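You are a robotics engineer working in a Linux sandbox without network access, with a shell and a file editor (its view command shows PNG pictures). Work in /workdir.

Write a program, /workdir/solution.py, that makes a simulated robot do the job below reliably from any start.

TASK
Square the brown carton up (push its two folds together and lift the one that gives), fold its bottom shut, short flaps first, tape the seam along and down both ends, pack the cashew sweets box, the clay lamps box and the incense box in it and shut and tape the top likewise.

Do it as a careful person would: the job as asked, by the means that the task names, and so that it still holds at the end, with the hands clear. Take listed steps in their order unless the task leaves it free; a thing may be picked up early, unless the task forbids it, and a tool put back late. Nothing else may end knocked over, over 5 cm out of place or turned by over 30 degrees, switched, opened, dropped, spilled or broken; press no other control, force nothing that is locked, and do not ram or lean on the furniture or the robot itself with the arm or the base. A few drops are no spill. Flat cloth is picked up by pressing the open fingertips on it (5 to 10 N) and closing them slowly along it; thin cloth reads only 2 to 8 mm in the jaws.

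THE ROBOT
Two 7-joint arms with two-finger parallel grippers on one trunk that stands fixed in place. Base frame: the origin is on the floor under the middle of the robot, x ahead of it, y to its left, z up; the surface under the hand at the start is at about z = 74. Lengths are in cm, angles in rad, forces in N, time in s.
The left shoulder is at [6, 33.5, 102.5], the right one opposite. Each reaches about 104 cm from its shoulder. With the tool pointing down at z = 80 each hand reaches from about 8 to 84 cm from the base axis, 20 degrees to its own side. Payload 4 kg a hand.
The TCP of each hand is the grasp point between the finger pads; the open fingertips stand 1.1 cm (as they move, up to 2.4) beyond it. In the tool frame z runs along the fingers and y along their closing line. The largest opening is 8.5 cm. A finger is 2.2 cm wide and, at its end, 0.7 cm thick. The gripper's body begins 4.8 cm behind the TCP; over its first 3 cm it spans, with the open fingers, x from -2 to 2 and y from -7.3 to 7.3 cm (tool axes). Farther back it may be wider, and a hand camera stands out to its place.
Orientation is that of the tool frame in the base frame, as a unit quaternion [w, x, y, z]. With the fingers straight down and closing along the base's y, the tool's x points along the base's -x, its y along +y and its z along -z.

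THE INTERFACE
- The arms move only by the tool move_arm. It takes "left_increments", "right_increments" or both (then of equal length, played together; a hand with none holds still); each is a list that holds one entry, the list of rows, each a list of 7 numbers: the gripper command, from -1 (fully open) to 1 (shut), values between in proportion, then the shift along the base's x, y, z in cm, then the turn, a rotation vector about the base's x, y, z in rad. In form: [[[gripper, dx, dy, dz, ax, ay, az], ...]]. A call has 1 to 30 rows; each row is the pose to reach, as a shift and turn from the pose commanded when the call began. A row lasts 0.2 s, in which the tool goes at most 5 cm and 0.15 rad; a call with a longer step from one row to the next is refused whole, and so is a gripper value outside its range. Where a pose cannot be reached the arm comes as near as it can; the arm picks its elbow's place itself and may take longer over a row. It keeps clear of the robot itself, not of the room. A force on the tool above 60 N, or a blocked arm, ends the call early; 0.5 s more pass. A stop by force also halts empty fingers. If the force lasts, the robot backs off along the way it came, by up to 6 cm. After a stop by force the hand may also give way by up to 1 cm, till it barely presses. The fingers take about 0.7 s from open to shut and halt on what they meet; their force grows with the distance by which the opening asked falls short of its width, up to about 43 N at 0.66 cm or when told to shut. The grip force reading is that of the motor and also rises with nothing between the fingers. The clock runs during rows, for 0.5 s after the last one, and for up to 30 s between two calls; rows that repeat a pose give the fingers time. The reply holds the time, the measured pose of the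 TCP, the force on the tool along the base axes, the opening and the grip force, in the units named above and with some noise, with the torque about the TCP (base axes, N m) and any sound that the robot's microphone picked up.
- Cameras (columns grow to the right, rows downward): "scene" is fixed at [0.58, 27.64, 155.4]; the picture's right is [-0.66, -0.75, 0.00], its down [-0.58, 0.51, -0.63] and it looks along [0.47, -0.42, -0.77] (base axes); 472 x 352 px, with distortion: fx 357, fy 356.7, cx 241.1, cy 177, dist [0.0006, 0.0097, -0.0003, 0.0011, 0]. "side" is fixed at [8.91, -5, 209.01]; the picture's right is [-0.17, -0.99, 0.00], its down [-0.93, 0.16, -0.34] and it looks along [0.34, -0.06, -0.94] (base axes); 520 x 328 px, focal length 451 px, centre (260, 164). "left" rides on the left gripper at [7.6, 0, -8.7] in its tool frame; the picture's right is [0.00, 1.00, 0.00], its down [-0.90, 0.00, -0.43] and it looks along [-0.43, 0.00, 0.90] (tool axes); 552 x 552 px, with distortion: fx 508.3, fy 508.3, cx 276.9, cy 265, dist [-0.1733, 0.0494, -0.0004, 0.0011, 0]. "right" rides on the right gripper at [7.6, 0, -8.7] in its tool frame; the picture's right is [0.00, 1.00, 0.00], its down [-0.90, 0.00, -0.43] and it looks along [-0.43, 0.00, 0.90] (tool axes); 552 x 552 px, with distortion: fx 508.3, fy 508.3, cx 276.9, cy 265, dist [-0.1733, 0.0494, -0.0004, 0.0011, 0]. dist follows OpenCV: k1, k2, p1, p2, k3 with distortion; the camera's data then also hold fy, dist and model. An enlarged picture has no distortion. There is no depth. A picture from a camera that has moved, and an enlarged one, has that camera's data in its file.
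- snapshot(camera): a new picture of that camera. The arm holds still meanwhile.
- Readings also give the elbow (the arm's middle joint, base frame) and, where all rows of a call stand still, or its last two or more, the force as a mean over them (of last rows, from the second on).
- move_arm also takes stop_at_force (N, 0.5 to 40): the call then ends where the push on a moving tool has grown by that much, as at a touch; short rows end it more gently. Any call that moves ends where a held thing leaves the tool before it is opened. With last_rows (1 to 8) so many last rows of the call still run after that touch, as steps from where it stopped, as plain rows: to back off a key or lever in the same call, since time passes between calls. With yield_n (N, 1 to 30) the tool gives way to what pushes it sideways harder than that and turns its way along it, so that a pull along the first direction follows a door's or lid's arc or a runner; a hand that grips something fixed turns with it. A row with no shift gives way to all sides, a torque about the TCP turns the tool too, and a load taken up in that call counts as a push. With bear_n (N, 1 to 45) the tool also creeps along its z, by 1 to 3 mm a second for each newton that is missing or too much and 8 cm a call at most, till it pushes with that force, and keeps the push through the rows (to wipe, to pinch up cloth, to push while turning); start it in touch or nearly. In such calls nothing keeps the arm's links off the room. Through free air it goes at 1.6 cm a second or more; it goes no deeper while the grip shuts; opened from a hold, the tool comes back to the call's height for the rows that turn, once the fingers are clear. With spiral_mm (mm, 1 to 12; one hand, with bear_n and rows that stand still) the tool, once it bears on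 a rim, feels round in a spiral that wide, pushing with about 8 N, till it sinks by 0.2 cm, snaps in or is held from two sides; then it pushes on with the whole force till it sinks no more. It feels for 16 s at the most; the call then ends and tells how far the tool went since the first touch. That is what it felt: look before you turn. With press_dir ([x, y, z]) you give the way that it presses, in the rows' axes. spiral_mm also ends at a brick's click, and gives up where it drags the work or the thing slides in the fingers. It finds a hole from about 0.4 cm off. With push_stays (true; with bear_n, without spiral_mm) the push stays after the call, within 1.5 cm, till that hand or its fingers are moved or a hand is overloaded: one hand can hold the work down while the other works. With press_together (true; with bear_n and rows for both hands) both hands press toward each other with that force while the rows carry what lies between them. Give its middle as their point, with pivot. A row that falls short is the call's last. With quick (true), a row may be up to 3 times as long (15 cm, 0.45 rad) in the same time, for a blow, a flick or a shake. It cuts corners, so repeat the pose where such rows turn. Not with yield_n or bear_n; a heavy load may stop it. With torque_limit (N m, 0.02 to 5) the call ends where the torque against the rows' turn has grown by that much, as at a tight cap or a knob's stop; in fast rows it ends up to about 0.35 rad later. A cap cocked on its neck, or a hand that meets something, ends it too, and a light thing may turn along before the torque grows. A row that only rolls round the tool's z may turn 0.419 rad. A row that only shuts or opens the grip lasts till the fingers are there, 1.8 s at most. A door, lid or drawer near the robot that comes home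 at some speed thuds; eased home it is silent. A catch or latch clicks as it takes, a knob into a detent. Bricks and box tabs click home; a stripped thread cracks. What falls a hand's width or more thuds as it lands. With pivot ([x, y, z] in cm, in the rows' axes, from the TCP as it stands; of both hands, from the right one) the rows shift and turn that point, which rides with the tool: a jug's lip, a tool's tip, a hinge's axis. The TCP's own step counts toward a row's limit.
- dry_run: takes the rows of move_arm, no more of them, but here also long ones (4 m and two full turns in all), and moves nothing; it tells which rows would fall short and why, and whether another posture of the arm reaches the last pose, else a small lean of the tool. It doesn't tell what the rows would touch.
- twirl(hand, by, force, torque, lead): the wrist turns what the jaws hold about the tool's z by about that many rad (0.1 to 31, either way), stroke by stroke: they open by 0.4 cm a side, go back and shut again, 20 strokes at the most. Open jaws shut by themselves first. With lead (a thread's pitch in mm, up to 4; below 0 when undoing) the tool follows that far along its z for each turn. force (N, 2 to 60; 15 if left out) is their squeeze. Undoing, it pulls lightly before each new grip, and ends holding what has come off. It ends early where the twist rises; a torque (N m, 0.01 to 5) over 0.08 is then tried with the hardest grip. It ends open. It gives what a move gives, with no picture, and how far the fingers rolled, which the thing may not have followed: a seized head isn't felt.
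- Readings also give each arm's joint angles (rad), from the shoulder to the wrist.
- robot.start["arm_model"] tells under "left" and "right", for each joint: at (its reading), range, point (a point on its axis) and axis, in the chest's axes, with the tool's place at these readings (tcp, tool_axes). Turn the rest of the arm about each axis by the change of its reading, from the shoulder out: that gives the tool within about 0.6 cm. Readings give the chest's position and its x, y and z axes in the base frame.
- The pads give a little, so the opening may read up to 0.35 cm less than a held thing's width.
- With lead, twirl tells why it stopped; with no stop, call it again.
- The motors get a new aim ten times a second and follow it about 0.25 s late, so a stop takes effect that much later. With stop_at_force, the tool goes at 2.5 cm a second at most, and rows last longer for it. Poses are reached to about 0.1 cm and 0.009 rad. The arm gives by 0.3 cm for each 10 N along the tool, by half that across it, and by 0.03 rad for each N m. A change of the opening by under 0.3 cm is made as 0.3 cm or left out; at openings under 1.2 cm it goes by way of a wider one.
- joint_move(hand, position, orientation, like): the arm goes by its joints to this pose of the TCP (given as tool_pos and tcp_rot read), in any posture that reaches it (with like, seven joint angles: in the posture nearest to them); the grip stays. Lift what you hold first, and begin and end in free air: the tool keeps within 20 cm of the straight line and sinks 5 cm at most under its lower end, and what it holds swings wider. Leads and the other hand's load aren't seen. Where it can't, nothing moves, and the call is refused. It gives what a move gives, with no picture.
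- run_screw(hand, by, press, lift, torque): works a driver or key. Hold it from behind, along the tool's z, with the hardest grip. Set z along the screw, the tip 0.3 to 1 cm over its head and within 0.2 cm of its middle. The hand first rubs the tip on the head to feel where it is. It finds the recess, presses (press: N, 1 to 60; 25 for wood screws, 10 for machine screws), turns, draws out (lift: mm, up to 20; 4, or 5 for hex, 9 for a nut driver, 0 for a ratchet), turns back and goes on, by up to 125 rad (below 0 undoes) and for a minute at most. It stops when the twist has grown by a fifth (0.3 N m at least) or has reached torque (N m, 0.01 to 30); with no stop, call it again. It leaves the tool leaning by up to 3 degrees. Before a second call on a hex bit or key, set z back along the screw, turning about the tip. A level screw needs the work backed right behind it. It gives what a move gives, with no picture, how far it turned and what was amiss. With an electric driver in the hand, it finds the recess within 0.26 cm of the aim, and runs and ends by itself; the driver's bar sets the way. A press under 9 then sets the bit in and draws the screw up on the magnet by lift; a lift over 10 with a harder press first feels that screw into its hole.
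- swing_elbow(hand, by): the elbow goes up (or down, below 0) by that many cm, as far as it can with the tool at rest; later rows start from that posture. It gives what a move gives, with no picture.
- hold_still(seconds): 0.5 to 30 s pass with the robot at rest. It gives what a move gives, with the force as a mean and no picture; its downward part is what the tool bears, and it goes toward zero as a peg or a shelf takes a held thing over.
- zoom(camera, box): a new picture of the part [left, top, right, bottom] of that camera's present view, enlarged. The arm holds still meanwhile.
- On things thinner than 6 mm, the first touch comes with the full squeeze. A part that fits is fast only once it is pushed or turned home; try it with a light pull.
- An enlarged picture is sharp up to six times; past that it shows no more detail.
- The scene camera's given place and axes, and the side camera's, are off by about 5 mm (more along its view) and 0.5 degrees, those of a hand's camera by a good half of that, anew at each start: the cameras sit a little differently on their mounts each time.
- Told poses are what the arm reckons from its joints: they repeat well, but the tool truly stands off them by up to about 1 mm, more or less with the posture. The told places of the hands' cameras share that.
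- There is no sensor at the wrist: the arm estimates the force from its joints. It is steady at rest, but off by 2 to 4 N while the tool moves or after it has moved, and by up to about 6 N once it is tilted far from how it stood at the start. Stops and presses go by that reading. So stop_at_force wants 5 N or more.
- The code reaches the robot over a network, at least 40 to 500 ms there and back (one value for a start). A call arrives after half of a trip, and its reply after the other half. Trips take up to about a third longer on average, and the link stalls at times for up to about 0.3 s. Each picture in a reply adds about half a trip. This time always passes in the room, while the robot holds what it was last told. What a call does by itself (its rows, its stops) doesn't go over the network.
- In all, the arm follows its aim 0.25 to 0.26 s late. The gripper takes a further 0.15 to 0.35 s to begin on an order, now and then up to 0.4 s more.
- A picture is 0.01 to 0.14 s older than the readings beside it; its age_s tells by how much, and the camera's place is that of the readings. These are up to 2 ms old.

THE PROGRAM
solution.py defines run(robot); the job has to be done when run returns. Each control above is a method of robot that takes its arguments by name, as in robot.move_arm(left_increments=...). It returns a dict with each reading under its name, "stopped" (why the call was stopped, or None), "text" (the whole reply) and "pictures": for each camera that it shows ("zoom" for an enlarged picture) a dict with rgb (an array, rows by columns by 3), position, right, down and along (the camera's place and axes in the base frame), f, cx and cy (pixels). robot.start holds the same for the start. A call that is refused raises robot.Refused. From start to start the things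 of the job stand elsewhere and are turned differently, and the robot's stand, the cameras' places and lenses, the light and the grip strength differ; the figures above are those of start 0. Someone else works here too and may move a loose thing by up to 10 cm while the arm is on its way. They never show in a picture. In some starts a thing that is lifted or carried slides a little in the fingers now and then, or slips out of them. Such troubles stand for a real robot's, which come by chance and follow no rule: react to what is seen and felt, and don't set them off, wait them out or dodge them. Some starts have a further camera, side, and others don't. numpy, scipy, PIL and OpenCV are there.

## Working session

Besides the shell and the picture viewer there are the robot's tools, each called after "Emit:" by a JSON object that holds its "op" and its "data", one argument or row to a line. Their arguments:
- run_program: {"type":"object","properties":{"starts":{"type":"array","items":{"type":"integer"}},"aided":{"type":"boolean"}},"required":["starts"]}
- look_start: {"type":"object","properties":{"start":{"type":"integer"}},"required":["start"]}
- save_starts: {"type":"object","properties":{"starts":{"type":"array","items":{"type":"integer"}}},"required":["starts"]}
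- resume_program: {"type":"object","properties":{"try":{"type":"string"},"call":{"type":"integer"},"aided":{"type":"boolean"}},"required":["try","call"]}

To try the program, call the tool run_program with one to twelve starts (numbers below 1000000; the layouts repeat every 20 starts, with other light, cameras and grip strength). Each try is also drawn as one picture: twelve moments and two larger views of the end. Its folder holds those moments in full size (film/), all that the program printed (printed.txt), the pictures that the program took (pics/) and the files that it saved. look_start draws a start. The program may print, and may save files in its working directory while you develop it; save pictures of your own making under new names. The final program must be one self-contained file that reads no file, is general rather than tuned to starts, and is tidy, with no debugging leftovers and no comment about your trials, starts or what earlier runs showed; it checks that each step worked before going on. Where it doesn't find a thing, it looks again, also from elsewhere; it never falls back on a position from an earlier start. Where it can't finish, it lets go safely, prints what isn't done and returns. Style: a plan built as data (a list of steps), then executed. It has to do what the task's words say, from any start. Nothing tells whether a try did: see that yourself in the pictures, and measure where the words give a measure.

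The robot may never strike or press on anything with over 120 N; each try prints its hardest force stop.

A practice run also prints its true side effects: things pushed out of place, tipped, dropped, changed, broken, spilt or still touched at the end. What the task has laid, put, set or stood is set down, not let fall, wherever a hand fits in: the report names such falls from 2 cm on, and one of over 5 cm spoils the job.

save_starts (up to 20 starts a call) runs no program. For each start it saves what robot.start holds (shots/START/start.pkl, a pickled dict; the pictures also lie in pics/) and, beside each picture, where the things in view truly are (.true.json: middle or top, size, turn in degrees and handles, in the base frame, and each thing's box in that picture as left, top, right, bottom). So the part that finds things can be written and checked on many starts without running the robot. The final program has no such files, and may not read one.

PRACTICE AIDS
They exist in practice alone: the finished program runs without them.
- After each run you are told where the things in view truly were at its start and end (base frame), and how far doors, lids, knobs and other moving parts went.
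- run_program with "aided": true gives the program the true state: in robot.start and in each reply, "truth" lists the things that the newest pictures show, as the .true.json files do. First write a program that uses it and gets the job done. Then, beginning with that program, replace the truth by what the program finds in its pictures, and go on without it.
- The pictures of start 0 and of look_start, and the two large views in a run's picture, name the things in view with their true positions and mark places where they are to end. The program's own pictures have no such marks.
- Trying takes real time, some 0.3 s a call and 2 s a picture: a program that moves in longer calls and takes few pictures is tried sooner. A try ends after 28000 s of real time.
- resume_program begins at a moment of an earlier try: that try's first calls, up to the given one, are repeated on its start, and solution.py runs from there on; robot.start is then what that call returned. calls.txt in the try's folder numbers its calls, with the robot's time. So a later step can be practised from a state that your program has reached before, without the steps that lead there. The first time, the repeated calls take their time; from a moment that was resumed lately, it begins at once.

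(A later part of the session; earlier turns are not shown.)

View /workdir/v/ver108a.png

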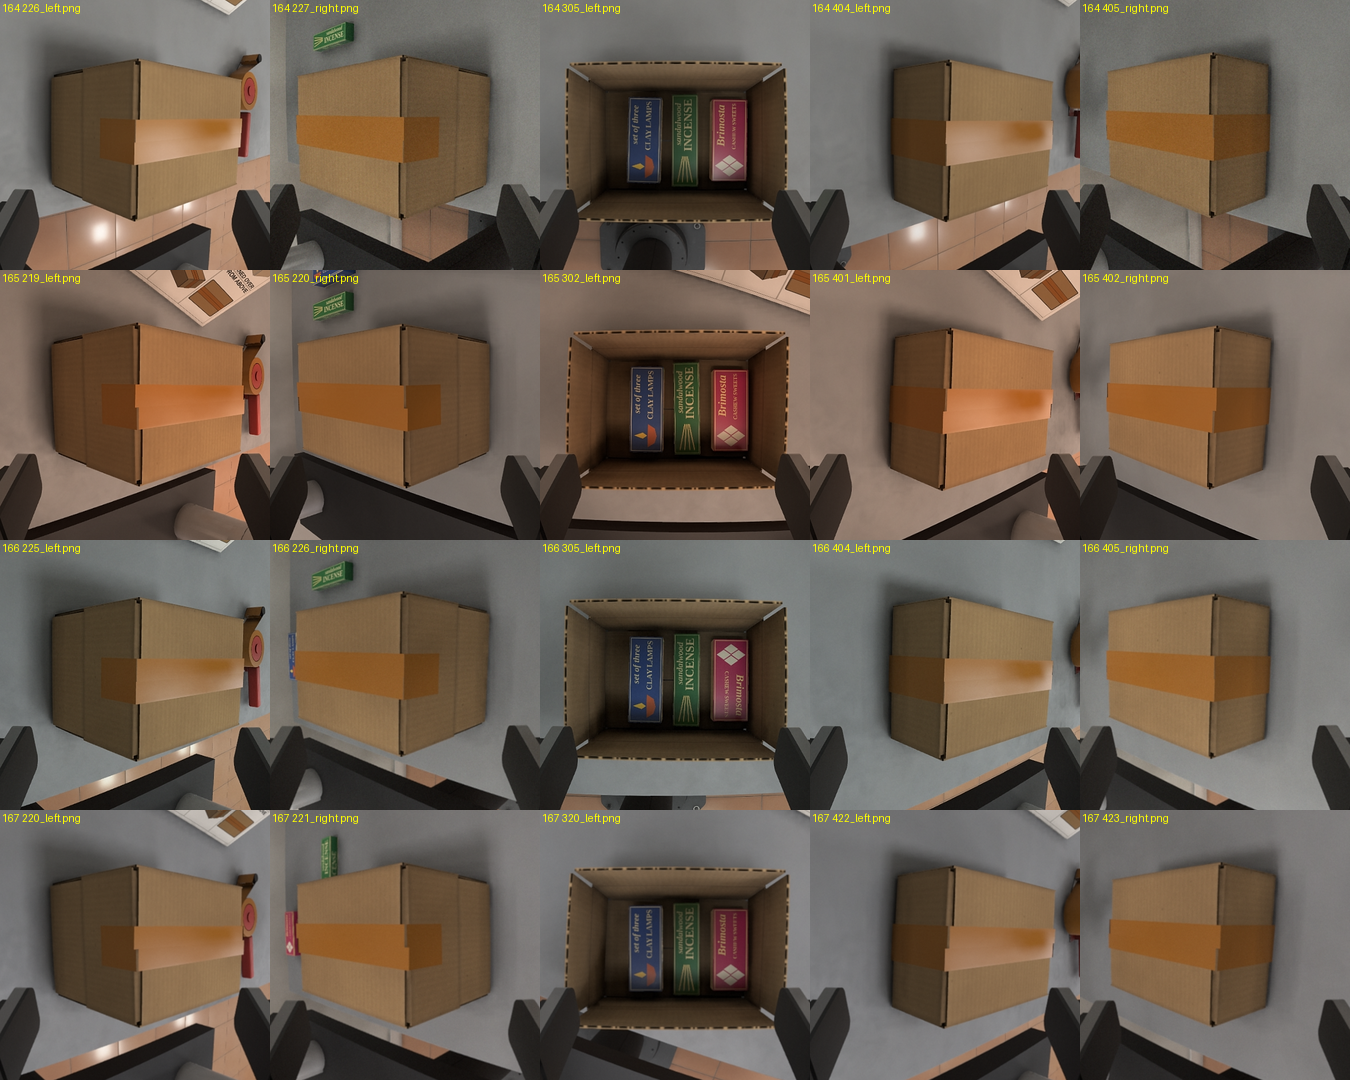

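View /workdir/v/ver108b.png

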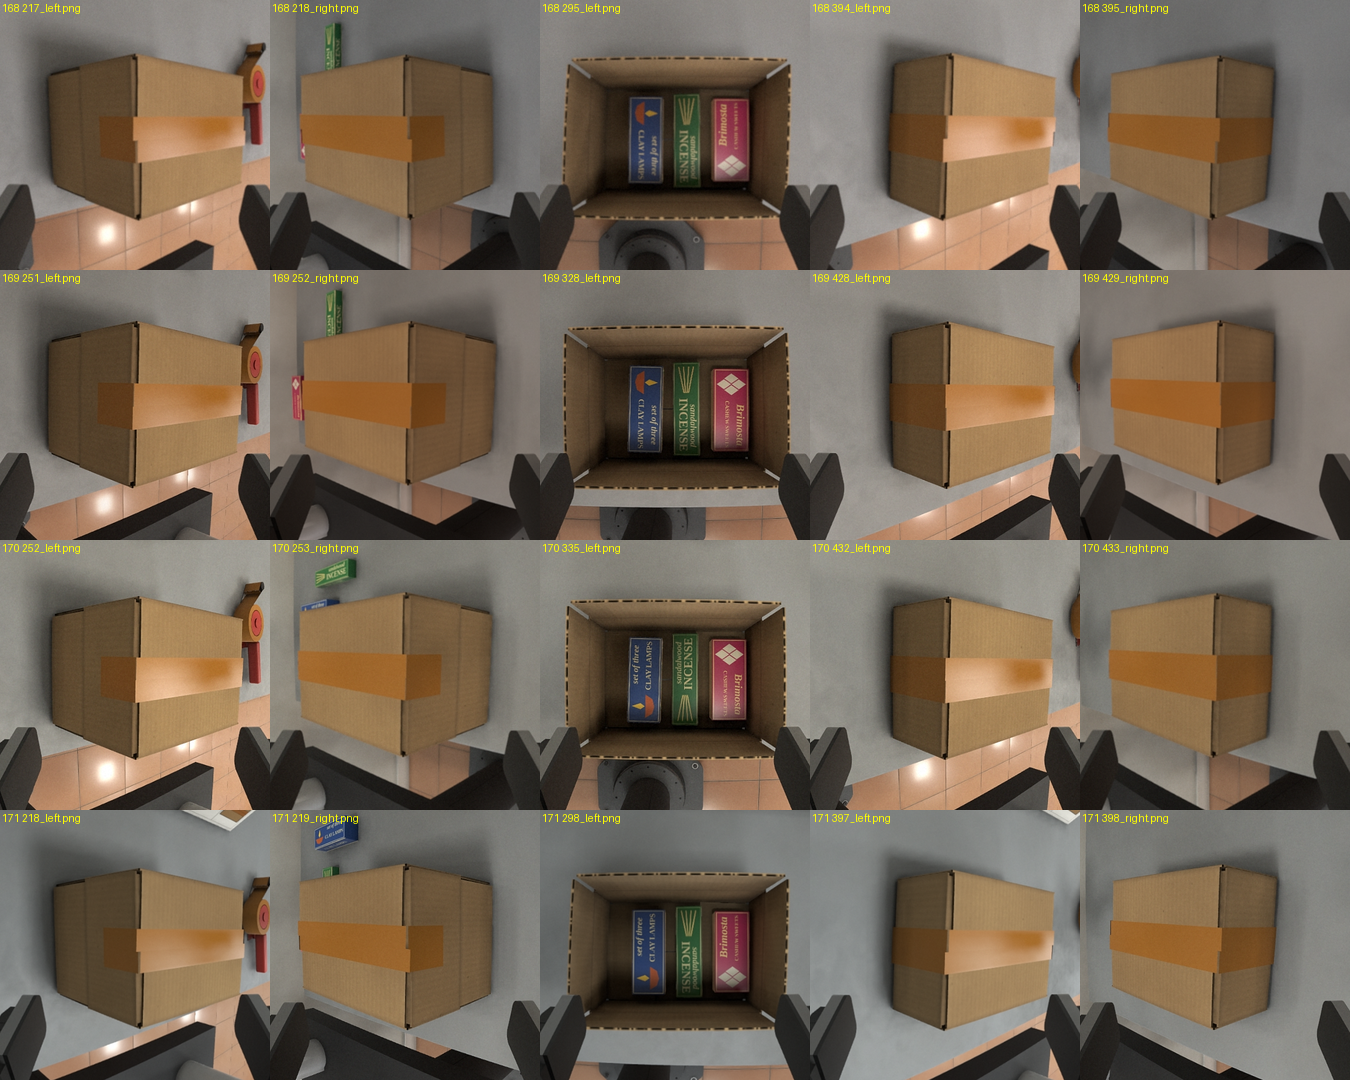

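View /workdir/v/ver108c.png

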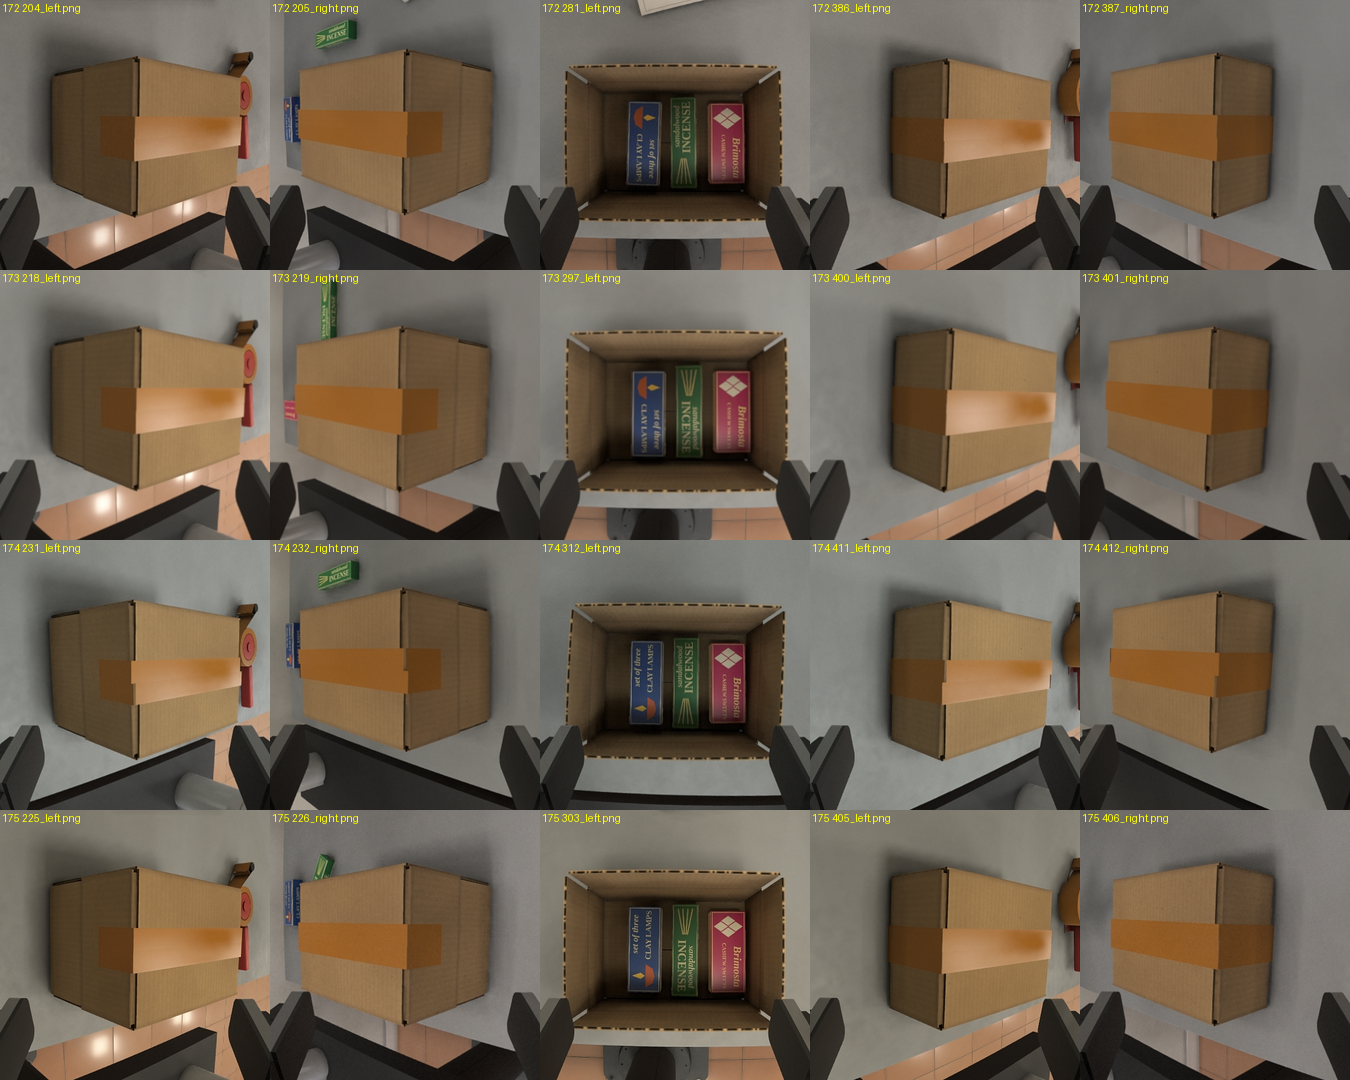

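Emit:
{"op": "run_program", "data": {
  "starts": [176,177,178,179,180,181,182,183]
}}

```text
start 176: the program ran to its end; ended at 1106 s after 591 calls; force stops 0; side effects: none; picture: runs/109_start176/film.png
truly, at the start (base frame, cm): brown carton middle [36.1, -20.0, 74.2], turned -94.0 degrees; cashew sweets box middle [33.7, 8.7, 75.7], turned 91.0 degrees; brown carton inside top [31.6, -19.7, 82.8], turned -94.0 degrees; clay lamps box middle [48.5, 6.2, 75.9], turned -120.0 degrees; incense box middle [63.1, 13.5, 75.2], turned 100.0 degrees; brown carton back top flap middle [44.2, -37.6, 75.2], turned to 0.0 degrees (shut 90.0, open 0.0); brown carton front top flap middle [45.4, -20.7, 74.2], turned to 0.0 degrees (shut 90.0, open 0.0); brown carton back wall middle [34.9, -37.0, 75.2], turned to 178.0 degrees (shut 90.0, open 0.0); red tape gun middle [43.9, -60.6, 76.9], turned 10.0 degrees; brown carton right wall middle [34.6, -40.5, 74.5], turned to 2.0 degrees (shut 90.0, open 0.0); brown carton left top flap middle [45.3, -17.2, 74.9], turned to 0.0 degrees (shut 90.0, open 0.0); brown carton left wall middle [36.3, -16.5, 74.9], turned to 2.0 degrees (shut 90.0, open 0.0); carton leaflet middle [80.8, -14.2, 87.3], turned -91.0 degrees; brown carton left bottom flap middle [27.4, -15.9, 74.9], turned to 0.0 degrees (shut 90.0, open 0.0); brown carton back bottom flap middle [25.5, -36.3, 75.2], turned to 0.0 degrees (shut 90.0, open 0.0); brown carton front bottom flap middle [26.7, -19.4, 74.2], turned to 0.0 degrees (shut 90.0, open 0.0)
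truly, at the end (base frame, cm): brown carton middle [51.9, -10.6, 79.2], turned -92.0 degrees; cashew sweets box middle [43.1, -18.9, 76.4], turned 178.0 degrees; brown carton inside top [43.3, -10.3, 74.8], turned -92.0 degrees; clay lamps box middle [43.5, -5.4, 76.6], turned 177.0 degrees; incense box middle [43.2, -11.9, 75.7], turned 178.0 degrees; brown carton right top flap middle [43.0, -18.2, 83.9], turned to 89.9 degrees (shut 90.0, open 0.0); brown carton left top flap middle [43.6, -2.4, 83.9], turned to 89.9 degrees (shut 90.0, open 0.0); brown carton right wall middle [42.8, -22.5, 79.2], turned to 89.7 degrees (shut 90.0, open 0.0); brown carton left wall middle [43.7, 1.9, 79.2], turned to 89.7 degrees (shut 90.0, open 0.0); brown carton back top flap middle [38.9, -10.2, 84.3], turned to 90.2 degrees (shut 90.0, open 0.0); brown carton front top flap middle [47.6, -10.4, 84.3], turned to 90.2 degrees (shut 90.0, open 0.0); brown carton left bottom flap middle [43.6, -2.4, 74.5], turned to 89.7 degrees (shut 90.0, open 0.0); red tape gun middle [44.4, -60.4, 76.9], turned 10.0 degrees; brown carton back wall middle [34.6, -10.0, 79.2], turned to 90.3 degrees (shut 90.0, open 0.0); brown carton back bottom flap middle [38.9, -10.2, 74.2], turned to 90.0 degrees (shut 90.0, open 0.0); brown carton front bottom flap middle [47.6, -10.4, 74.2], turned to 90.0 degrees (shut 90.0, open 0.0)
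truly, parts that move: brown carton back top flap turns from 90 (shut) to 0 (open) degrees: 0 at the start, -0.1 to 90.3 on the way, 90.2 at the end; brown carton front top flap turns from 90 (shut) to 0 (open) degrees: 0 at the start, -0.7 to 90.3 on the way, 90.2 at the end; brown carton back wall turns from 90 (shut) to 0 (open) degrees: 178 at the start, 46 to 178 on the way, 90.3 at the end; brown carton right wall turns from 90 (shut) to 0 (open) degrees: 2 at the start, 2 to 134 on the way, 89.7 at the end; brown carton left top flap turns from 90 (shut) to 0 (open) degrees: 0 at the start, 0 to 90 on the way, 89.9 at the end; brown carton left wall turns from 90 (shut) to 0 (open) degrees: 2 at the start, 2 to 134 on the way, 89.7 at the end; brown carton left bottom flap turns from 90 (shut) to 0 (open) degrees: 0 at the start, 0 to 94.6 on the way, 89.7 at the end; brown carton back bottom flap turns from 90 (shut) to 0 (open) degrees: 0 at the start, -1.5 to 90.3 on the way, 90 at the end
clear the work site: the fingers met something above the incense box
clear the work site: the cashew sweets box slipped out of the fingers
clear the work site: the clay lamps box slipped out of the fingers
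tape the top seam: the tape gun slipped out of the fingers
tape the top seam: it has not worked, so it is done again
take the tape gun for the top: the fingers met something above the tape gun's handle
take the tape gun for the top: the fingers met something above the tape gun's handle
take the tape gun for the top: the fingers met something above the tape gun's handle
tape the top seam: the tape gun slipped out of the fingers
The carton is packed and taped.

start 177: the program ran to its end; ended at 809 s after 346 calls; force stops 0; side effects: none; picture: runs/109_start177/film.png
truly, at the start (base frame, cm): brown carton middle [49.0, -5.1, 74.2], turned -75.0 degrees; cashew sweets box middle [41.8, 17.9, 75.7], turned 112.0 degrees; brown carton inside top [44.7, -6.3, 82.8], turned -75.0 degrees; clay lamps box middle [54.8, 19.9, 75.9], turned -116.0 degrees; incense box middle [67.8, 20.6, 75.2], turned -56.0 degrees; brown carton back wall middle [53.4, -21.5, 75.2], turned to 178.0 degrees (shut 90.0, open 0.0); brown carton back bottom flap middle [44.4, -23.9, 75.2], turned to 0.0 degrees (shut 90.0, open 0.0); brown carton back top flap middle [62.5, -19.0, 75.2], turned to 0.0 degrees (shut 90.0, open 0.0); brown carton front bottom flap middle [39.9, -7.5, 74.2], turned to 0.0 degrees (shut 90.0, open 0.0); brown carton left wall middle [48.1, -1.7, 74.9], turned to 2.0 degrees (shut 90.0, open 0.0); brown carton left bottom flap middle [39.4, -4.1, 74.9], turned to 0.0 degrees (shut 90.0, open 0.0); brown carton left top flap middle [56.8, 0.6, 74.9], turned to 0.0 degrees (shut 90.0, open 0.0); brown carton front top flap middle [58.1, -2.6, 74.2], turned to 0.0 degrees (shut 90.0, open 0.0); red tape gun middle [53.9, -50.6, 76.9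], turned 10.0 degrees; carton leaflet middle [90.0, -24.6, 87.3], turned -95.0 degrees
truly, at the end (base frame, cm): brown carton middle [55.3, -7.9, 79.2], turned -93.0 degrees; cashew sweets box middle [46.6, -16.4, 76.4], turned 178.0 degrees; brown carton inside top [46.6, -7.5, 74.8], turned -93.0 degrees; clay lamps box middle [46.7, -3.0, 76.6], turned 178.0 degrees; incense box middle [46.5, -9.6, 75.8], turned -2.0 degrees; brown carton right top flap middle [46.2, -15.4, 83.9], turned to 89.9 degrees (shut 90.0, open 0.0); brown carton right wall middle [46.1, -19.7, 79.2], turned to 89.6 degrees (shut 90.0, open 0.0); brown carton left top flap middle [47.0, 0.3, 83.9], turned to 89.9 degrees (shut 90.0, open 0.0); brown carton left wall middle [47.2, 4.6, 79.2], turned to 89.6 degrees (shut 90.0, open 0.0); brown carton back top flap middle [42.3, -7.4, 84.3], turned to 90.2 degrees (shut 90.0, open 0.0); brown carton front top flap middle [51.0, -7.7, 84.3], turned to 90.2 degrees (shut 90.0, open 0.0); red tape gun middle [55.0, -50.0, 76.9], turned 11.0 degrees; brown carton left bottom flap middle [47.0, 0.3, 74.5], turned to 89.7 degrees (shut 90.0, open 0.0); brown carton back wall middle [37.9, -7.2, 79.2], turned to 90.4 degrees (shut 90.0, open 0.0); brown carton back bottom flap middle [42.3, -7.4, 74.2], turned to 90.0 degrees (shut 90.0, open 0.0); brown carton front bottom flap middle [51.0, -7.7, 74.2], turned to 90.0 degrees (shut 90.0, open 0.0)
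truly, parts that move: brown carton back wall turns from 90 (shut) to 0 (open) degrees: 178 at the start, 45.8 to 178 on the way, 90.4 at the end; brown carton back bottom flap turns from 90 (shut) to 0 (open) degrees: 0 at the start, -1.5 to 90.3 on the way, 90 at the end; brown carton back top flap turns from 90 (shut) to 0 (open) degrees: 0 at the start, 0 to 90.3 on the way, 90.2 at the end; brown carton front bottom flap turns from 90 (shut) to 0 (open) degrees: 0 at the start, -2.4 to 90.3 on the way, 90 at the end; brown carton left wall turns from 90 (shut) to 0 (open) degrees: 2 at the start, 2 to 134.2 on the way, 89.6 at the end; brown carton left bottom flap turns from 90 (shut) to 0 (open) degrees: 0 at the start, 0 to 94.6 on the way, 89.7 at the end; brown carton left top flap turns from 90 (shut) to 0 (open) degrees: 0 at the start, 0 to 90 on the way, 89.9 at the end; brown carton front top flap turns from 90 (shut) to 0 (open) degrees: 0 at the start, -0.9 to 90.3 on the way, 90.2 at the end
The carton is packed and taped.

start 178: the program ran to its end; ended at 789 s after 345 calls; force stops 0; side effects: none; picture: runs/109_start178/film.png
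truly, at the start (base frame, cm): brown carton middle [53.6, -9.0, 74.2], turned -99.0 degrees; cashew sweets box middle [45.3, 31.4, 75.7], turned 84.0 degrees; brown carton inside top [49.2, -8.3, 82.8], turned -99.0 degrees; clay lamps box middle [54.6, 16.0, 75.9], turned 56.0 degrees; incense box middle [78.4, 12.8, 75.2], turned -16.0 degrees; brown carton front bottom flap middle [44.3, -7.6, 74.2], turned to 0.0 degrees (shut 90.0, open 0.0); brown carton left bottom flap middle [45.2, -4.2, 74.9], turned to 0.0 degrees (shut 90.0, open 0.0); brown carton left wall middle [54.1, -5.5, 74.9], turned to 2.0 degrees (shut 90.0, open 0.0); brown carton back bottom flap middle [41.7, -24.4, 75.2], turned to 0.0 degrees (shut 90.0, open 0.0); brown carton back wall middle [51.0, -25.8, 75.2], turned to 178.0 degrees (shut 90.0, open 0.0); brown carton right bottom flap middle [41.5, -27.9, 74.5], turned to -0.0 degrees (shut 90.0, open 0.0); brown carton right wall middle [50.4, -29.3, 74.5], turned to 2.0 degrees (shut 90.0, open 0.0); brown carton left top flap middle [63.0, -6.9, 74.9], turned to 0.0 degrees (shut 90.0, open 0.0); brown carton front top flap middle [62.9, -10.5, 74.2], turned to 0.0 degrees (shut 90.0, open 0.0); brown carton back top flap middle [60.2, -27.2, 75.2], turned to 0.0 degrees (shut 90.0, open 0.0); brown carton right top flap middle [59.3, -30.7, 74.5], turned to -0.0 degrees (shut 90.0, open 0.0)
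truly, at the end (base frame, cm): brown carton middle [54.6, -8.0, 79.2], turned -92.0 degrees; cashew sweets box middle [45.4, -16.4, 76.4], turned 178.0 degrees; brown carton inside top [45.9, -7.7, 74.8], turned -92.0 degrees; clay lamps box middle [45.9, -2.9, 76.6], turned -2.0 degrees; incense box middle [45.6, -9.4, 75.8], turned -2.0 degrees; brown carton left top flap middle [46.1, 0.4, 83.9], turned to 90.0 degrees (shut 90.0, open 0.0); brown carton right top flap middle [45.8, -15.3, 83.9], turned to 90.0 degrees (shut 90.0, open 0.0); brown carton right wall middle [45.5, -19.6, 79.2], turned to 91.5 degrees (shut 90.0, open 0.0); brown carton left wall middle [46.3, 4.7, 79.2], turned to 91.5 degrees (shut 90.0, open 0.0); brown carton back top flap middle [41.6, -7.1, 84.3], turned to 90.2 degrees (shut 90.0, open 0.0); brown carton front top flap middle [50.3, -7.8, 84.3], turned to 90.2 degrees (shut 90.0, open 0.0); brown carton left bottom flap middle [46.1, 0.4, 74.5], turned to 89.7 degrees (shut 90.0, open 0.0); red tape gun middle [53.9, -50.3, 76.9], turned 10.0 degrees; brown carton back wall middle [37.3, -6.9, 79.2], turned to 88.5 degrees (shut 90.0, open 0.0); brown carton back bottom flap middle [41.6, -7.1, 74.2], turned to 90.0 degrees (shut 90.0, open 0.0); brown carton front bottom flap middle [50.3, -7.8, 74.2], turned to 90.0 degrees (shut 90.0, open 0.0)
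truly, parts that move: brown carton front bottom flap turns from 90 (shut) to 0 (open) degrees: 0 at the start, -0.7 to 90.3 on the way, 90 at the end; brown carton left bottom flap turns from 90 (shut) to 0 (open) degrees: 0 at the start, 0 to 90 on the way, 89.7 at the end; brown carton left wall turns from 90 (shut) to 0 (open) degrees: 2 at the start, 2 to 134.3 on the way, 91.5 at the end; brown carton back bottom flap turns from 90 (shut) to 0 (open) degrees: 0 at the start, -1.4 to 90.3 on the way, 90 at the end; brown carton back wall turns from 90 (shut) to 0 (open) degrees: 178 at the start, 45.7 to 178 on the way, 88.5 at the end; brown carton right bottom flap turns from 90 (shut) to 0 (open) degrees: -0 at the start, -0 to 97.7 on the way, 89.7 at the end; brown carton right wall turns from 90 (shut) to 0 (open) degrees: 2 at the start, 2 to 134.3 on the way, 91.5 at the end; brown carton left top flap turns from 90 (shut) to 0 (open) degrees: 0 at the start, 0 to 90 on the way, 90 at the end
pack the incense box: the incense box is not between the fingers
The carton is packed and taped.

start 179: the program ran to its end; ended at 814 s after 345 calls; force stops 0; side effects: none; picture: runs/109_start179/film.png
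truly, at the start (base frame, cm): brown carton middle [39.3, -16.3, 74.2], turned -118.0 degrees; cashew sweets box middle [25.4, 13.4, 75.7], turned -33.0 degrees; brown carton inside top [35.3, -14.2, 82.8], turned -118.0 degrees; clay lamps box middle [37.4, 17.6, 75.9], turned -96.0 degrees; incense box middle [50.4, 8.5, 75.2], turned -42.0 degrees; brown carton back top flap middle [39.4, -35.7, 75.2], turned to 0.0 degrees (shut 90.0, open 0.0); carton leaflet middle [70.9, -24.7, 87.3], turned -95.0 degrees; brown carton front top flap middle [47.5, -20.8, 74.2], turned to 0.0 degrees (shut 90.0, open 0.0); brown carton left top flap middle [48.8, -17.5, 74.9], turned to 0.0 degrees (shut 90.0, open 0.0); brown carton back wall middle [31.1, -31.2, 75.2], turned to 178.0 degrees (shut 90.0, open 0.0); red tape gun middle [38.9, -55.6, 76.9], turned 10.0 degrees; brown carton left wall middle [40.9, -13.2, 74.9], turned to 2.0 degrees (shut 90.0, open 0.0); brown carton back bottom flap middle [22.9, -26.7, 75.2], turned to 0.0 degrees (shut 90.0, open 0.0); brown carton right bottom flap middle [21.6, -30.0, 74.5], turned to -0.0 degrees (shut 90.0, open 0.0); brown carton front bottom flap middle [31.0, -11.8, 74.2], turned to 0.0 degrees (shut 90.0, open 0.0); brown carton left bottom flap middle [33.0, -8.9, 74.9], turned to 0.0 degrees (shut 90.0, open 0.0)
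truly, at the end (base frame, cm): brown carton middle [47.0, -9.8, 79.2], turned -92.0 degrees; cashew sweets box middle [38.1, -18.4, 76.4], turned -2.0 degrees; brown carton inside top [38.3, -9.6, 74.8], turned -92.0 degrees; clay lamps box middle [38.4, -4.9, 76.6], turned -3.0 degrees; incense box middle [38.1, -11.4, 75.7], turned -1.0 degrees; brown carton left top flap middle [38.6, -1.8, 83.9], turned to 89.9 degrees (shut 90.0, open 0.0); brown carton right top flap middle [38.1, -17.5, 83.9], turned to 90.0 degrees (shut 90.0, open 0.0); brown carton left wall middle [38.7, 2.5, 79.2], turned to 89.5 degrees (shut 90.0, open 0.0); brown carton right wall middle [37.9, -21.8, 79.2], turned to 89.5 degrees (shut 90.0, open 0.0); brown carton back top flap middle [34.0, -9.6, 84.3], turned to 90.2 degrees (shut 90.0, open 0.0); red tape gun middle [39.0, -55.8, 76.9], turned 11.0 degrees; brown carton front top flap middle [42.7, -9.7, 84.3], turned to 90.2 degrees (shut 90.0, open 0.0); brown carton left bottom flap middle [38.6, -1.8, 74.5], turned to 89.7 degrees (shut 90.0, open 0.0); brown carton back wall middle [29.6, -9.4, 79.2], turned to 90.5 degrees (shut 90.0, open 0.0); brown carton back bottom flap middle [34.0, -9.6, 74.2], turned to 90.0 degrees (shut 90.0, open 0.0); brown carton front bottom flap middle [42.7, -9.7, 74.2], turned to 90.0 degrees (shut 90.0, open 0.0)
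truly, parts that move: brown carton back top flap turns from 90 (shut) to 0 (open) degrees: 0 at the start, -0.1 to 90.3 on the way, 90.2 at the end; brown carton front top flap turns from 90 (shut) to 0 (open) degrees: 0 at the start, -0.4 to 90.3 on the way, 90.2 at the end; brown carton left top flap turns from 90 (shut) to 0 (open) degrees: 0 at the start, 0 to 90 on the way, 89.9 at the end; brown carton back wall turns from 90 (shut) to 0 (open) degrees: 178 at the start, 45.6 to 178 on the way, 90.5 at the end; brown carton left wall turns from 90 (shut) to 0 (open) degrees: 2 at the start, 2 to 134.4 on the way, 89.5 at the end; brown carton back bottom flap turns from 90 (shut) to 0 (open) degrees: 0 at the start, -1.4 to 90.3 on the way, 90 at the end; brown carton right bottom flap turns from 90 (shut) to 0 (open) degrees: -0 at the start, -0 to 98.9 on the way, 89.7 at the end; brown carton front bottom flap turns from 90 (shut) to 0 (open) degrees: 0 at the start, -0.7 to 90.3 on the way, 90 at the end
The carton is packed and taped.

start 180: the program ran to its end; ended at 771 s after 345 calls; force stops 0; side effects: none; picture: runs/109_start180/film.png
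truly, at the start (base frame, cm): brown carton middle [47.0, -16.0, 74.2], turned -76.0 degrees; cashew sweets box middle [37.5, 16.9, 75.7], turned -133.0 degrees; brown carton inside top [42.7, -17.1, 82.8], turned -76.0 degrees; clay lamps box middle [51.1, 7.3, 75.9], turned 71.0 degrees; incense box middle [65.8, 12.4, 75.2], turned 57.0 degrees; brown carton back wall middle [51.0, -32.5, 75.2], turned to 178.0 degrees (shut 90.0, open 0.0); brown carton left wall middle [46.2, -12.6, 74.9], turned to 2.0 degrees (shut 90.0, open 0.0); brown carton back top flap middle [60.2, -30.3, 75.2], turned to 0.0 degrees (shut 90.0, open 0.0); brown carton back bottom flap middle [41.9, -34.8, 75.2], turned to 0.0 degrees (shut 90.0, open 0.0); brown carton front top flap middle [56.1, -13.8, 74.2], turned to 0.0 degrees (shut 90.0, open 0.0); brown carton front bottom flap middle [37.9, -18.3, 74.2], turned to 0.0 degrees (shut 90.0, open 0.0); brown carton left top flap middle [54.9, -10.5, 74.9], turned to 0.0 degrees (shut 90.0, open 0.0); brown carton left bottom flap middle [37.4, -14.7, 74.9], turned to 0.0 degrees (shut 90.0, open 0.0); carton leaflet middle [86.4, -24.1, 87.3], turned -80.0 degrees
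truly, at the end (base frame, cm): brown carton middle [53.7, -10.7, 79.2], turned -93.0 degrees; cashew sweets box middle [44.6, -19.1, 76.4], turned 177.0 degrees; brown carton inside top [45.0, -10.3, 74.8], turned -93.0 degrees; clay lamps box middle [45.2, -5.6, 76.6], turned 176.0 degrees; incense box middle [44.9, -12.1, 75.7], turned -2.0 degrees; brown carton left top flap middle [45.4, -2.4, 83.9], turned to 89.9 degrees (shut 90.0, open 0.0); brown carton right top flap middle [44.6, -18.1, 83.9], turned to 89.9 degrees (shut 90.0, open 0.0); brown carton right wall middle [44.4, -22.5, 79.2], turned to 89.8 degrees (shut 90.0, open 0.0); brown carton left wall middle [45.5, 1.9, 79.2], turned to 89.8 degrees (shut 90.0, open 0.0); brown carton back top flap middle [40.6, -10.1, 84.3], turned to 90.2 degrees (shut 90.0, open 0.0); brown carton front top flap middle [49.3, -10.5, 84.3], turned to 90.2 degrees (shut 90.0, open 0.0); brown carton left bottom flap middle [45.4, -2.4, 74.5], turned to 89.7 degrees (shut 90.0, open 0.0); brown carton back wall middle [36.3, -9.9, 79.2], turned to 90.2 degrees (shut 90.0, open 0.0); red tape gun middle [49.3, -60.7, 76.9], turned 10.0 degrees; brown carton back bottom flap middle [40.6, -10.1, 74.2], turned to 90.0 degrees (shut 90.0, open 0.0); brown carton front bottom flap middle [49.3, -10.5, 74.2], turned to 90.0 degrees (shut 90.0, open 0.0)
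truly, parts that move: brown carton back wall turns from 90 (shut) to 0 (open) degrees: 178 at the start, 45.7 to 178 on the way, 90.2 at the end; brown carton left wall turns from 90 (shut) to 0 (open) degrees: 2 at the start, 2 to 134.3 on the way, 89.8 at the end; brown carton back top flap turns from 90 (shut) to 0 (open) degrees: 0 at the start, -0.1 to 90.3 on the way, 90.2 at the end; brown carton back bottom flap turns from 90 (shut) to 0 (open) degrees: 0 at the start, -1.4 to 90.3 on the way, 90 at the end; brown carton front top flap turns from 90 (shut) to 0 (open) degrees: 0 at the start, -1 to 90.3 on the way, 90.2 at the end; brown carton front bottom flap turns from 90 (shut) to 0 (open) degrees: 0 at the start, -3.6 to 90.3 on the way, 90 at the end; brown carton left top flap turns from 90 (shut) to 0 (open) degrees: 0 at the start, 0 to 90 on the way, 89.9 at the end; brown carton left bottom flap turns from 90 (shut) to 0 (open) degrees: 0 at the start, 0 to 94.4 on the way, 89.7 at the end
The carton is packed and taped.

start 181: the program ran to its end; ended at 807 s after 374 calls; force stops 0; side effects: none; picture: runs/109_start181/film.png
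truly, at the start (base frame, cm): brown carton middle [40.1, -16.2, 74.2], turned -65.0 degrees; cashew sweets box middle [32.2, 14.6, 75.7], turned -78.0 degrees; brown carton inside top [36.0, -18.1, 82.8], turned -65.0 degrees; clay lamps box middle [43.4, 11.9, 75.9], turned -61.0 degrees; incense box middle [56.7, 13.3, 75.2], turned -124.0 degrees; brown carton back wall middle [47.2, -31.7, 75.2], turned to 178.0 degrees (shut 90.0, open 0.0); brown carton back top flap middle [55.7, -27.8, 75.2], turned to 0.0 degrees (shut 90.0, open 0.0); brown carton back bottom flap middle [38.7, -35.6, 75.2], turned to 0.0 degrees (shut 90.0, open 0.0); red tape gun middle [43.9, -55.6, 76.9], turned 10.0 degrees; carton leaflet middle [75.9, -23.0, 87.3], turned -78.0 degrees; brown carton left top flap middle [46.8, -9.3, 74.9], turned to 0.0 degrees (shut 90.0, open 0.0); brown carton front top flap middle [48.6, -12.3, 74.2], turned to 0.0 degrees (shut 90.0, open 0.0); brown carton left wall middle [38.6, -13.0, 74.9], turned to 2.0 degrees (shut 90.0, open 0.0); brown carton front bottom flap middle [31.6, -20.1, 74.2], turned to 0.0 degrees (shut 90.0, open 0.0); brown carton left bottom flap middle [30.5, -16.8, 74.9], turned to 0.0 degrees (shut 90.0, open 0.0)
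truly, at the end (base frame, cm): brown carton middle [51.5, -11.0, 79.2], turned -92.0 degrees; cashew sweets box middle [42.5, -19.3, 76.4], turned -1.0 degrees; brown carton inside top [42.8, -10.7, 74.8], turned -92.0 degrees; clay lamps box middle [42.9, -5.8, 76.6], turned -3.0 degrees; incense box middle [42.8, -12.3, 75.7], turned 179.0 degrees; brown carton right top flap middle [42.5, -18.6, 83.9], turned to 90.0 degrees (shut 90.0, open 0.0); brown carton left top flap middle [43.0, -2.9, 83.9], turned to 90.0 degrees (shut 90.0, open 0.0); brown carton right wall middle [42.4, -22.9, 79.2], turned to 89.7 degrees (shut 90.0, open 0.0); brown carton left wall middle [43.1, 1.4, 79.2], turned to 89.7 degrees (shut 90.0, open 0.0); red tape gun middle [43.6, -55.6, 76.9], turned 10.0 degrees; brown carton back top flap middle [38.4, -10.7, 84.3], turned to 90.2 degrees (shut 90.0, open 0.0); brown carton front top flap middle [47.1, -10.9, 84.3], turned to 90.2 degrees (shut 90.0, open 0.0); brown carton left bottom flap middle [43.0, -2.9, 74.5], turned to 89.7 degrees (shut 90.0, open 0.0); brown carton back wall middle [34.1, -10.5, 79.2], turned to 90.3 degrees (shut 90.0, open 0.0); brown carton back bottom flap middle [38.4, -10.7, 74.2], turned to 90.0 degrees (shut 90.0, open 0.0); brown carton front bottom flap middle [47.1, -10.9, 74.2], turned to 90.0 degrees (shut 90.0, open 0.0)
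truly, parts that move: brown carton back wall turns from 90 (shut) to 0 (open) degrees: 178 at the start, 45.8 to 178 on the way, 90.3 at the end; brown carton back top flap turns from 90 (shut) to 0 (open) degrees: 0 at the start, -0.3 to 90.3 on the way, 90.2 at the end; brown carton back bottom flap turns from 90 (shut) to 0 (open) degrees: 0 at the start, -1.4 to 90.3 on the way, 90 at the end; brown carton left top flap turns from 90 (shut) to 0 (open) degrees: 0 at the start, 0 to 90 on the way, 90 at the end; brown carton front top flap turns from 90 (shut) to 0 (open) degrees: 0 at the start, -0.6 to 90.3 on the way, 90.2 at the end; brown carton left wall turns from 90 (shut) to 0 (open) degrees: 2 at the start, 2 to 134.2 on the way, 89.7 at the end; brown carton front bottom flap turns from 90 (shut) to 0 (open) degrees: 0 at the start, -3.3 to 90.3 on the way, 90 at the end; brown carton left bottom flap turns from 90 (shut) to 0 (open) degrees: 0 at the start, 0 to 94.3 on the way, 89.7 at the end
pack the cashew sweets box: the fingers met something above the cashew sweets box
The carton is packed and taped.

start 182: the program ran to its end; ended at 731 s after 359 calls; force stops 0; side effects: none; picture: runs/109_start182/film.png
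truly, at the start (base frame, cm): brown carton middle [45.9, -14.9, 74.2], turned -92.0 degrees; cashew sweets box middle [41.8, 14.9, 75.7], turned -55.0 degrees; brown carton inside top [41.5, -14.7, 82.8], turned -92.0 degrees; clay lamps box middle [57.6, 9.3, 75.9], turned -94.0 degrees; incense box middle [73.8, 2.5, 75.2], turned -87.0 degrees; brown carton back top flap middle [54.8, -32.1, 75.2], turned to 0.0 degrees (shut 90.0, open 0.0); brown carton right top flap middle [54.3, -35.6, 74.5], turned to -0.0 degrees (shut 90.0, open 0.0); brown carton back wall middle [45.4, -31.8, 75.2], turned to 178.0 degrees (shut 90.0, open 0.0); brown carton right wall middle [45.3, -35.4, 74.5], turned to 2.0 degrees (shut 90.0, open 0.0); red tape gun middle [53.9, -55.6, 76.9], turned 10.0 degrees; brown carton right bottom flap middle [36.3, -35.1, 74.5], turned to -0.0 degrees (shut 90.0, open 0.0); brown carton back bottom flap middle [36.0, -31.6, 75.2], turned to 0.0 degrees (shut 90.0, open 0.0); brown carton front top flap middle [55.3, -15.1, 74.2], turned to 0.0 degrees (shut 90.0, open 0.0); brown carton left wall middle [46.0, -11.3, 74.9], turned to 2.0 degrees (shut 90.0, open 0.0); brown carton left top flap middle [55.0, -11.6, 74.9], turned to 0.0 degrees (shut 90.0, open 0.0); brown carton left bottom flap middle [37.0, -11.1, 74.9], turned to 0.0 degrees (shut 90.0, open 0.0)
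truly, at the end (base frame, cm): brown carton middle [54.7, -10.2, 79.2], turned -91.0 degrees; cashew sweets box middle [45.8, -18.8, 76.4], turned -1.0 degrees; brown carton inside top [46.1, -10.0, 74.8], turned -91.0 degrees; clay lamps box middle [46.2, -5.3, 76.6], turned -1.0 degrees; incense box middle [45.8, -11.9, 75.7], turned -1.0 degrees; brown carton left top flap middle [46.3, -2.2, 83.9], turned to 89.9 degrees (shut 90.0, open 0.0); brown carton right top flap middle [45.9, -17.9, 83.9], turned to 89.9 degrees (shut 90.0, open 0.0); brown carton left wall middle [46.3, 2.1, 79.2], turned to 89.4 degrees (shut 90.0, open 0.0); brown carton right wall middle [45.8, -22.2, 79.2], turned to 89.4 degrees (shut 90.0, open 0.0); brown carton back top flap middle [41.7, -10.0, 84.3], turned to 90.2 degrees (shut 90.0, open 0.0); brown carton front top flap middle [50.4, -10.1, 84.3], turned to 90.2 degrees (shut 90.0, open 0.0); brown carton left bottom flap middle [46.3, -2.2, 74.5], turned to 89.7 degrees (shut 90.0, open 0.0); red tape gun middle [53.9, -55.9, 76.9], turned 9.0 degrees; brown carton back wall middle [37.4, -9.9, 79.2], turned to 90.6 degrees (shut 90.0, open 0.0); brown carton back bottom flap middle [41.7, -10.0, 74.2], turned to 90.0 degrees (shut 90.0, open 0.0); brown carton front bottom flap middle [50.4, -10.1, 74.2], turned to 90.0 degrees (shut 90.0, open 0.0)
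truly, parts that move: brown carton back top flap turns from 90 (shut) to 0 (open) degrees: 0 at the start, -0.1 to 90.3 on the way, 90.2 at the end; brown carton right top flap turns from 90 (shut) to 0 (open) degrees: -0 at the start, -0 to 96.3 on the way, 89.9 at the end; brown carton back wall turns from 90 (shut) to 0 (open) degrees: 178 at the start, 45.8 to 178 on the way, 90.6 at the end; brown carton right wall turns from 90 (shut) to 0 (open) degrees: 2 at the start, 2 to 134.2 on the way, 89.4 at the end; brown carton right bottom flap turns from 90 (shut) to 0 (open) degrees: -0 at the start, -0 to 98 on the way, 89.7 at the end; brown carton back bottom flap turns from 90 (shut) to 0 (open) degrees: 0 at the start, -1.5 to 90.3 on the way, 90 at the end; brown carton front top flap turns from 90 (shut) to 0 (open) degrees: 0 at the start, -0.6 to 90.3 on the way, 90.2 at the end; brown carton left wall turns from 90 (shut) to 0 (open) degrees: 2 at the start, 2 to 134.2 on the way, 89.4 at the end
The carton is packed and taped.

start 183: the program ran to its end; ended at 785 s after 359 calls; force stops 0; side effects: none; picture: runs/109_start183/film.png
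truly, at the start (base frame, cm): brown carton middle [45.3, -13.4, 74.2], turned -116.0 degrees; cashew sweets box middle [30.7, 21.1, 75.7], turned 53.0 degrees; brown carton inside top [41.3, -11.4, 82.8], turned -116.0 degrees; clay lamps box middle [42.5, 15.7, 75.9], turned -79.0 degrees; incense box middle [60.7, 7.0, 75.2], turned -154.0 degrees; brown carton left wall middle [46.8, -10.2, 74.9], turned to 2.0 degrees (shut 90.0, open 0.0); brown carton left bottom flap middle [38.7, -6.3, 74.9], turned to 0.0 degrees (shut 90.0, open 0.0); brown carton front bottom flap middle [36.9, -9.3, 74.2], turned to 0.0 degrees (shut 90.0, open 0.0); brown carton back wall middle [37.8, -28.6, 75.2], turned to 178.0 degrees (shut 90.0, open 0.0); brown carton left top flap middle [54.9, -14.2, 74.9], turned to 0.0 degrees (shut 90.0, open 0.0); brown carton front top flap middle [53.7, -17.5, 74.2], turned to 0.0 degrees (shut 90.0, open 0.0); brown carton back bottom flap middle [29.4, -24.5, 75.2], turned to 0.0 degrees (shut 90.0, open 0.0); brown carton back top flap middle [46.2, -32.8, 75.2], turned to 0.0 degrees (shut 90.0, open 0.0); brown carton right wall middle [36.3, -31.8, 74.5], turned to 2.0 degrees (shut 90.0, open 0.0); brown carton right bottom flap middle [28.2, -27.8, 74.5], turned to -0.0 degrees (shut 90.0, open 0.0); brown carton right top flap middle [44.4, -35.7, 74.5], turned to -0.0 degrees (shut 90.0, open 0.0)
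truly, at the end (base frame, cm): brown carton middle [51.8, -10.6, 79.2], turned -93.0 degrees; cashew sweets box middle [42.7, -18.8, 76.4], turned -1.0 degrees; brown carton inside top [43.2, -10.2, 74.8], turned -93.0 degrees; clay lamps box middle [43.2, -5.5, 76.6], turned -2.0 degrees; incense box middle [42.9, -12.1, 75.8], turned 178.0 degrees; brown carton left top flap middle [43.4, -2.1, 83.9], turned to 90.0 degrees (shut 90.0, open 0.0); brown carton right top flap middle [43.0, -17.8, 83.9], turned to 90.0 degrees (shut 90.0, open 0.0); brown carton left wall middle [43.7, 2.2, 79.2], turned to 91.6 degrees (shut 90.0, open 0.0); brown carton right wall middle [42.6, -22.1, 79.2], turned to 91.6 degrees (shut 90.0, open 0.0); brown carton back top flap middle [38.8, -9.5, 84.3], turned to 90.2 degrees (shut 90.0, open 0.0); red tape gun middle [44.2, -55.6, 76.9], turned 10.0 degrees; brown carton left bottom flap middle [43.4, -2.1, 74.5], turned to 89.7 degrees (shut 90.0, open 0.0); brown carton front top flap middle [47.5, -10.4, 84.3], turned to 90.2 degrees (shut 90.0, open 0.0); brown carton back wall middle [34.5, -9.3, 79.2], turned to 88.4 degrees (shut 90.0, open 0.0); brown carton back bottom flap middle [38.8, -9.5, 74.2], turned to 90.0 degrees (shut 90.0, open 0.0); brown carton front bottom flap middle [47.5, -10.4, 74.2], turned to 90.0 degrees (shut 90.0, open 0.0)
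truly, parts that move: brown carton left wall turns from 90 (shut) to 0 (open) degrees: 2 at the start, 2 to 134.1 on the way, 91.6 at the end; brown carton left bottom flap turns from 90 (shut) to 0 (open) degrees: 0 at the start, 0 to 94.4 on the way, 89.7 at the end; brown carton front bottom flap turns from 90 (shut) to 0 (open) degrees: 0 at the start, -3.2 to 90.3 on the way, 90 at the end; brown carton back wall turns from 90 (shut) to 0 (open) degrees: 178 at the start, 45.9 to 178 on the way, 88.4 at the end; brown carton left top flap turns from 90 (shut) to 0 (open) degrees: 0 at the start, 0 to 90 on the way, 90 at the end; brown carton front top flap turns from 90 (shut) to 0 (open) degrees: 0 at the start, -1.2 to 90.3 on the way, 90.2 at the end; brown carton back bottom flap turns from 90 (shut) to 0 (open) degrees: 0 at the start, -1.4 to 90.3 on the way, 90 at the end; brown carton back top flap turns from 90 (shut) to 0 (open) degrees: 0 at the start, -0.1 to 90.3 on the way, 90.2 at the end
The carton is packed and taped.
```

```bash
cd /workdir && python3 dev/verify.py v/ver109a.png 109_start176 109_start177 109_start178 109_start179; python3 dev/verify.py v/ver109b.png 109_start180 109_start181 109_start182 109_start183; cmp solution.py dev/final_v5.py && echo same; head -3 runs/109_start176/calls.txt | cut -c1-200; grep -nE "left the|snap|thud|held thing" runs/109_start176/calls.txt | cut -c1-200 | head -20
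```

```text
/workdir/runs/109_start176 [243, 646] [244, 647] 319
/workdir/runs/109_start177 [222, 397] [223, 398] 299
/workdir/runs/109_start178 [206, 393] [207, 395] 298
/workdir/runs/109_start179 [216, 395] [217, 396] 294
/workdir/runs/109_start180 [217, 394] [218, 395] 295
/workdir/runs/109_start181 [228, 425] [229, 426] 324
/workdir/runs/109_start182 [223, 405] [224, 406] 303
/workdir/runs/109_start183 [223, 409] [225, 410] 307
same
1 2.1 s swing_elbow
2 7.7 s move_arm
3 7.8 s snapshot
3:3 7.8 s snapshot
5:5 9.5 s snapshot
7:7 10.8 s snapshot
9:9 14.2 s snapshot
10:10 14.3 s snapshot
13:13 19.9 s snapshot
18:18 29.4 s snapshot
20:20 33.1 s snapshot
23:23 36.6 s snapshot
30:30 50.2 s snapshot
33:33 53.8 s snapshot
38:38 62.4 s snapshot
40:40 66.4 s snapshot
43:43 70.0 s snapshot
50:50 84.0 s snapshot
53:53 87.6 s snapshot
58:58 95.6 s snapshot
60:60 99.1 s snapshot
63:63 102.7 s snapshot
70:70 116.4 s snapshot
```

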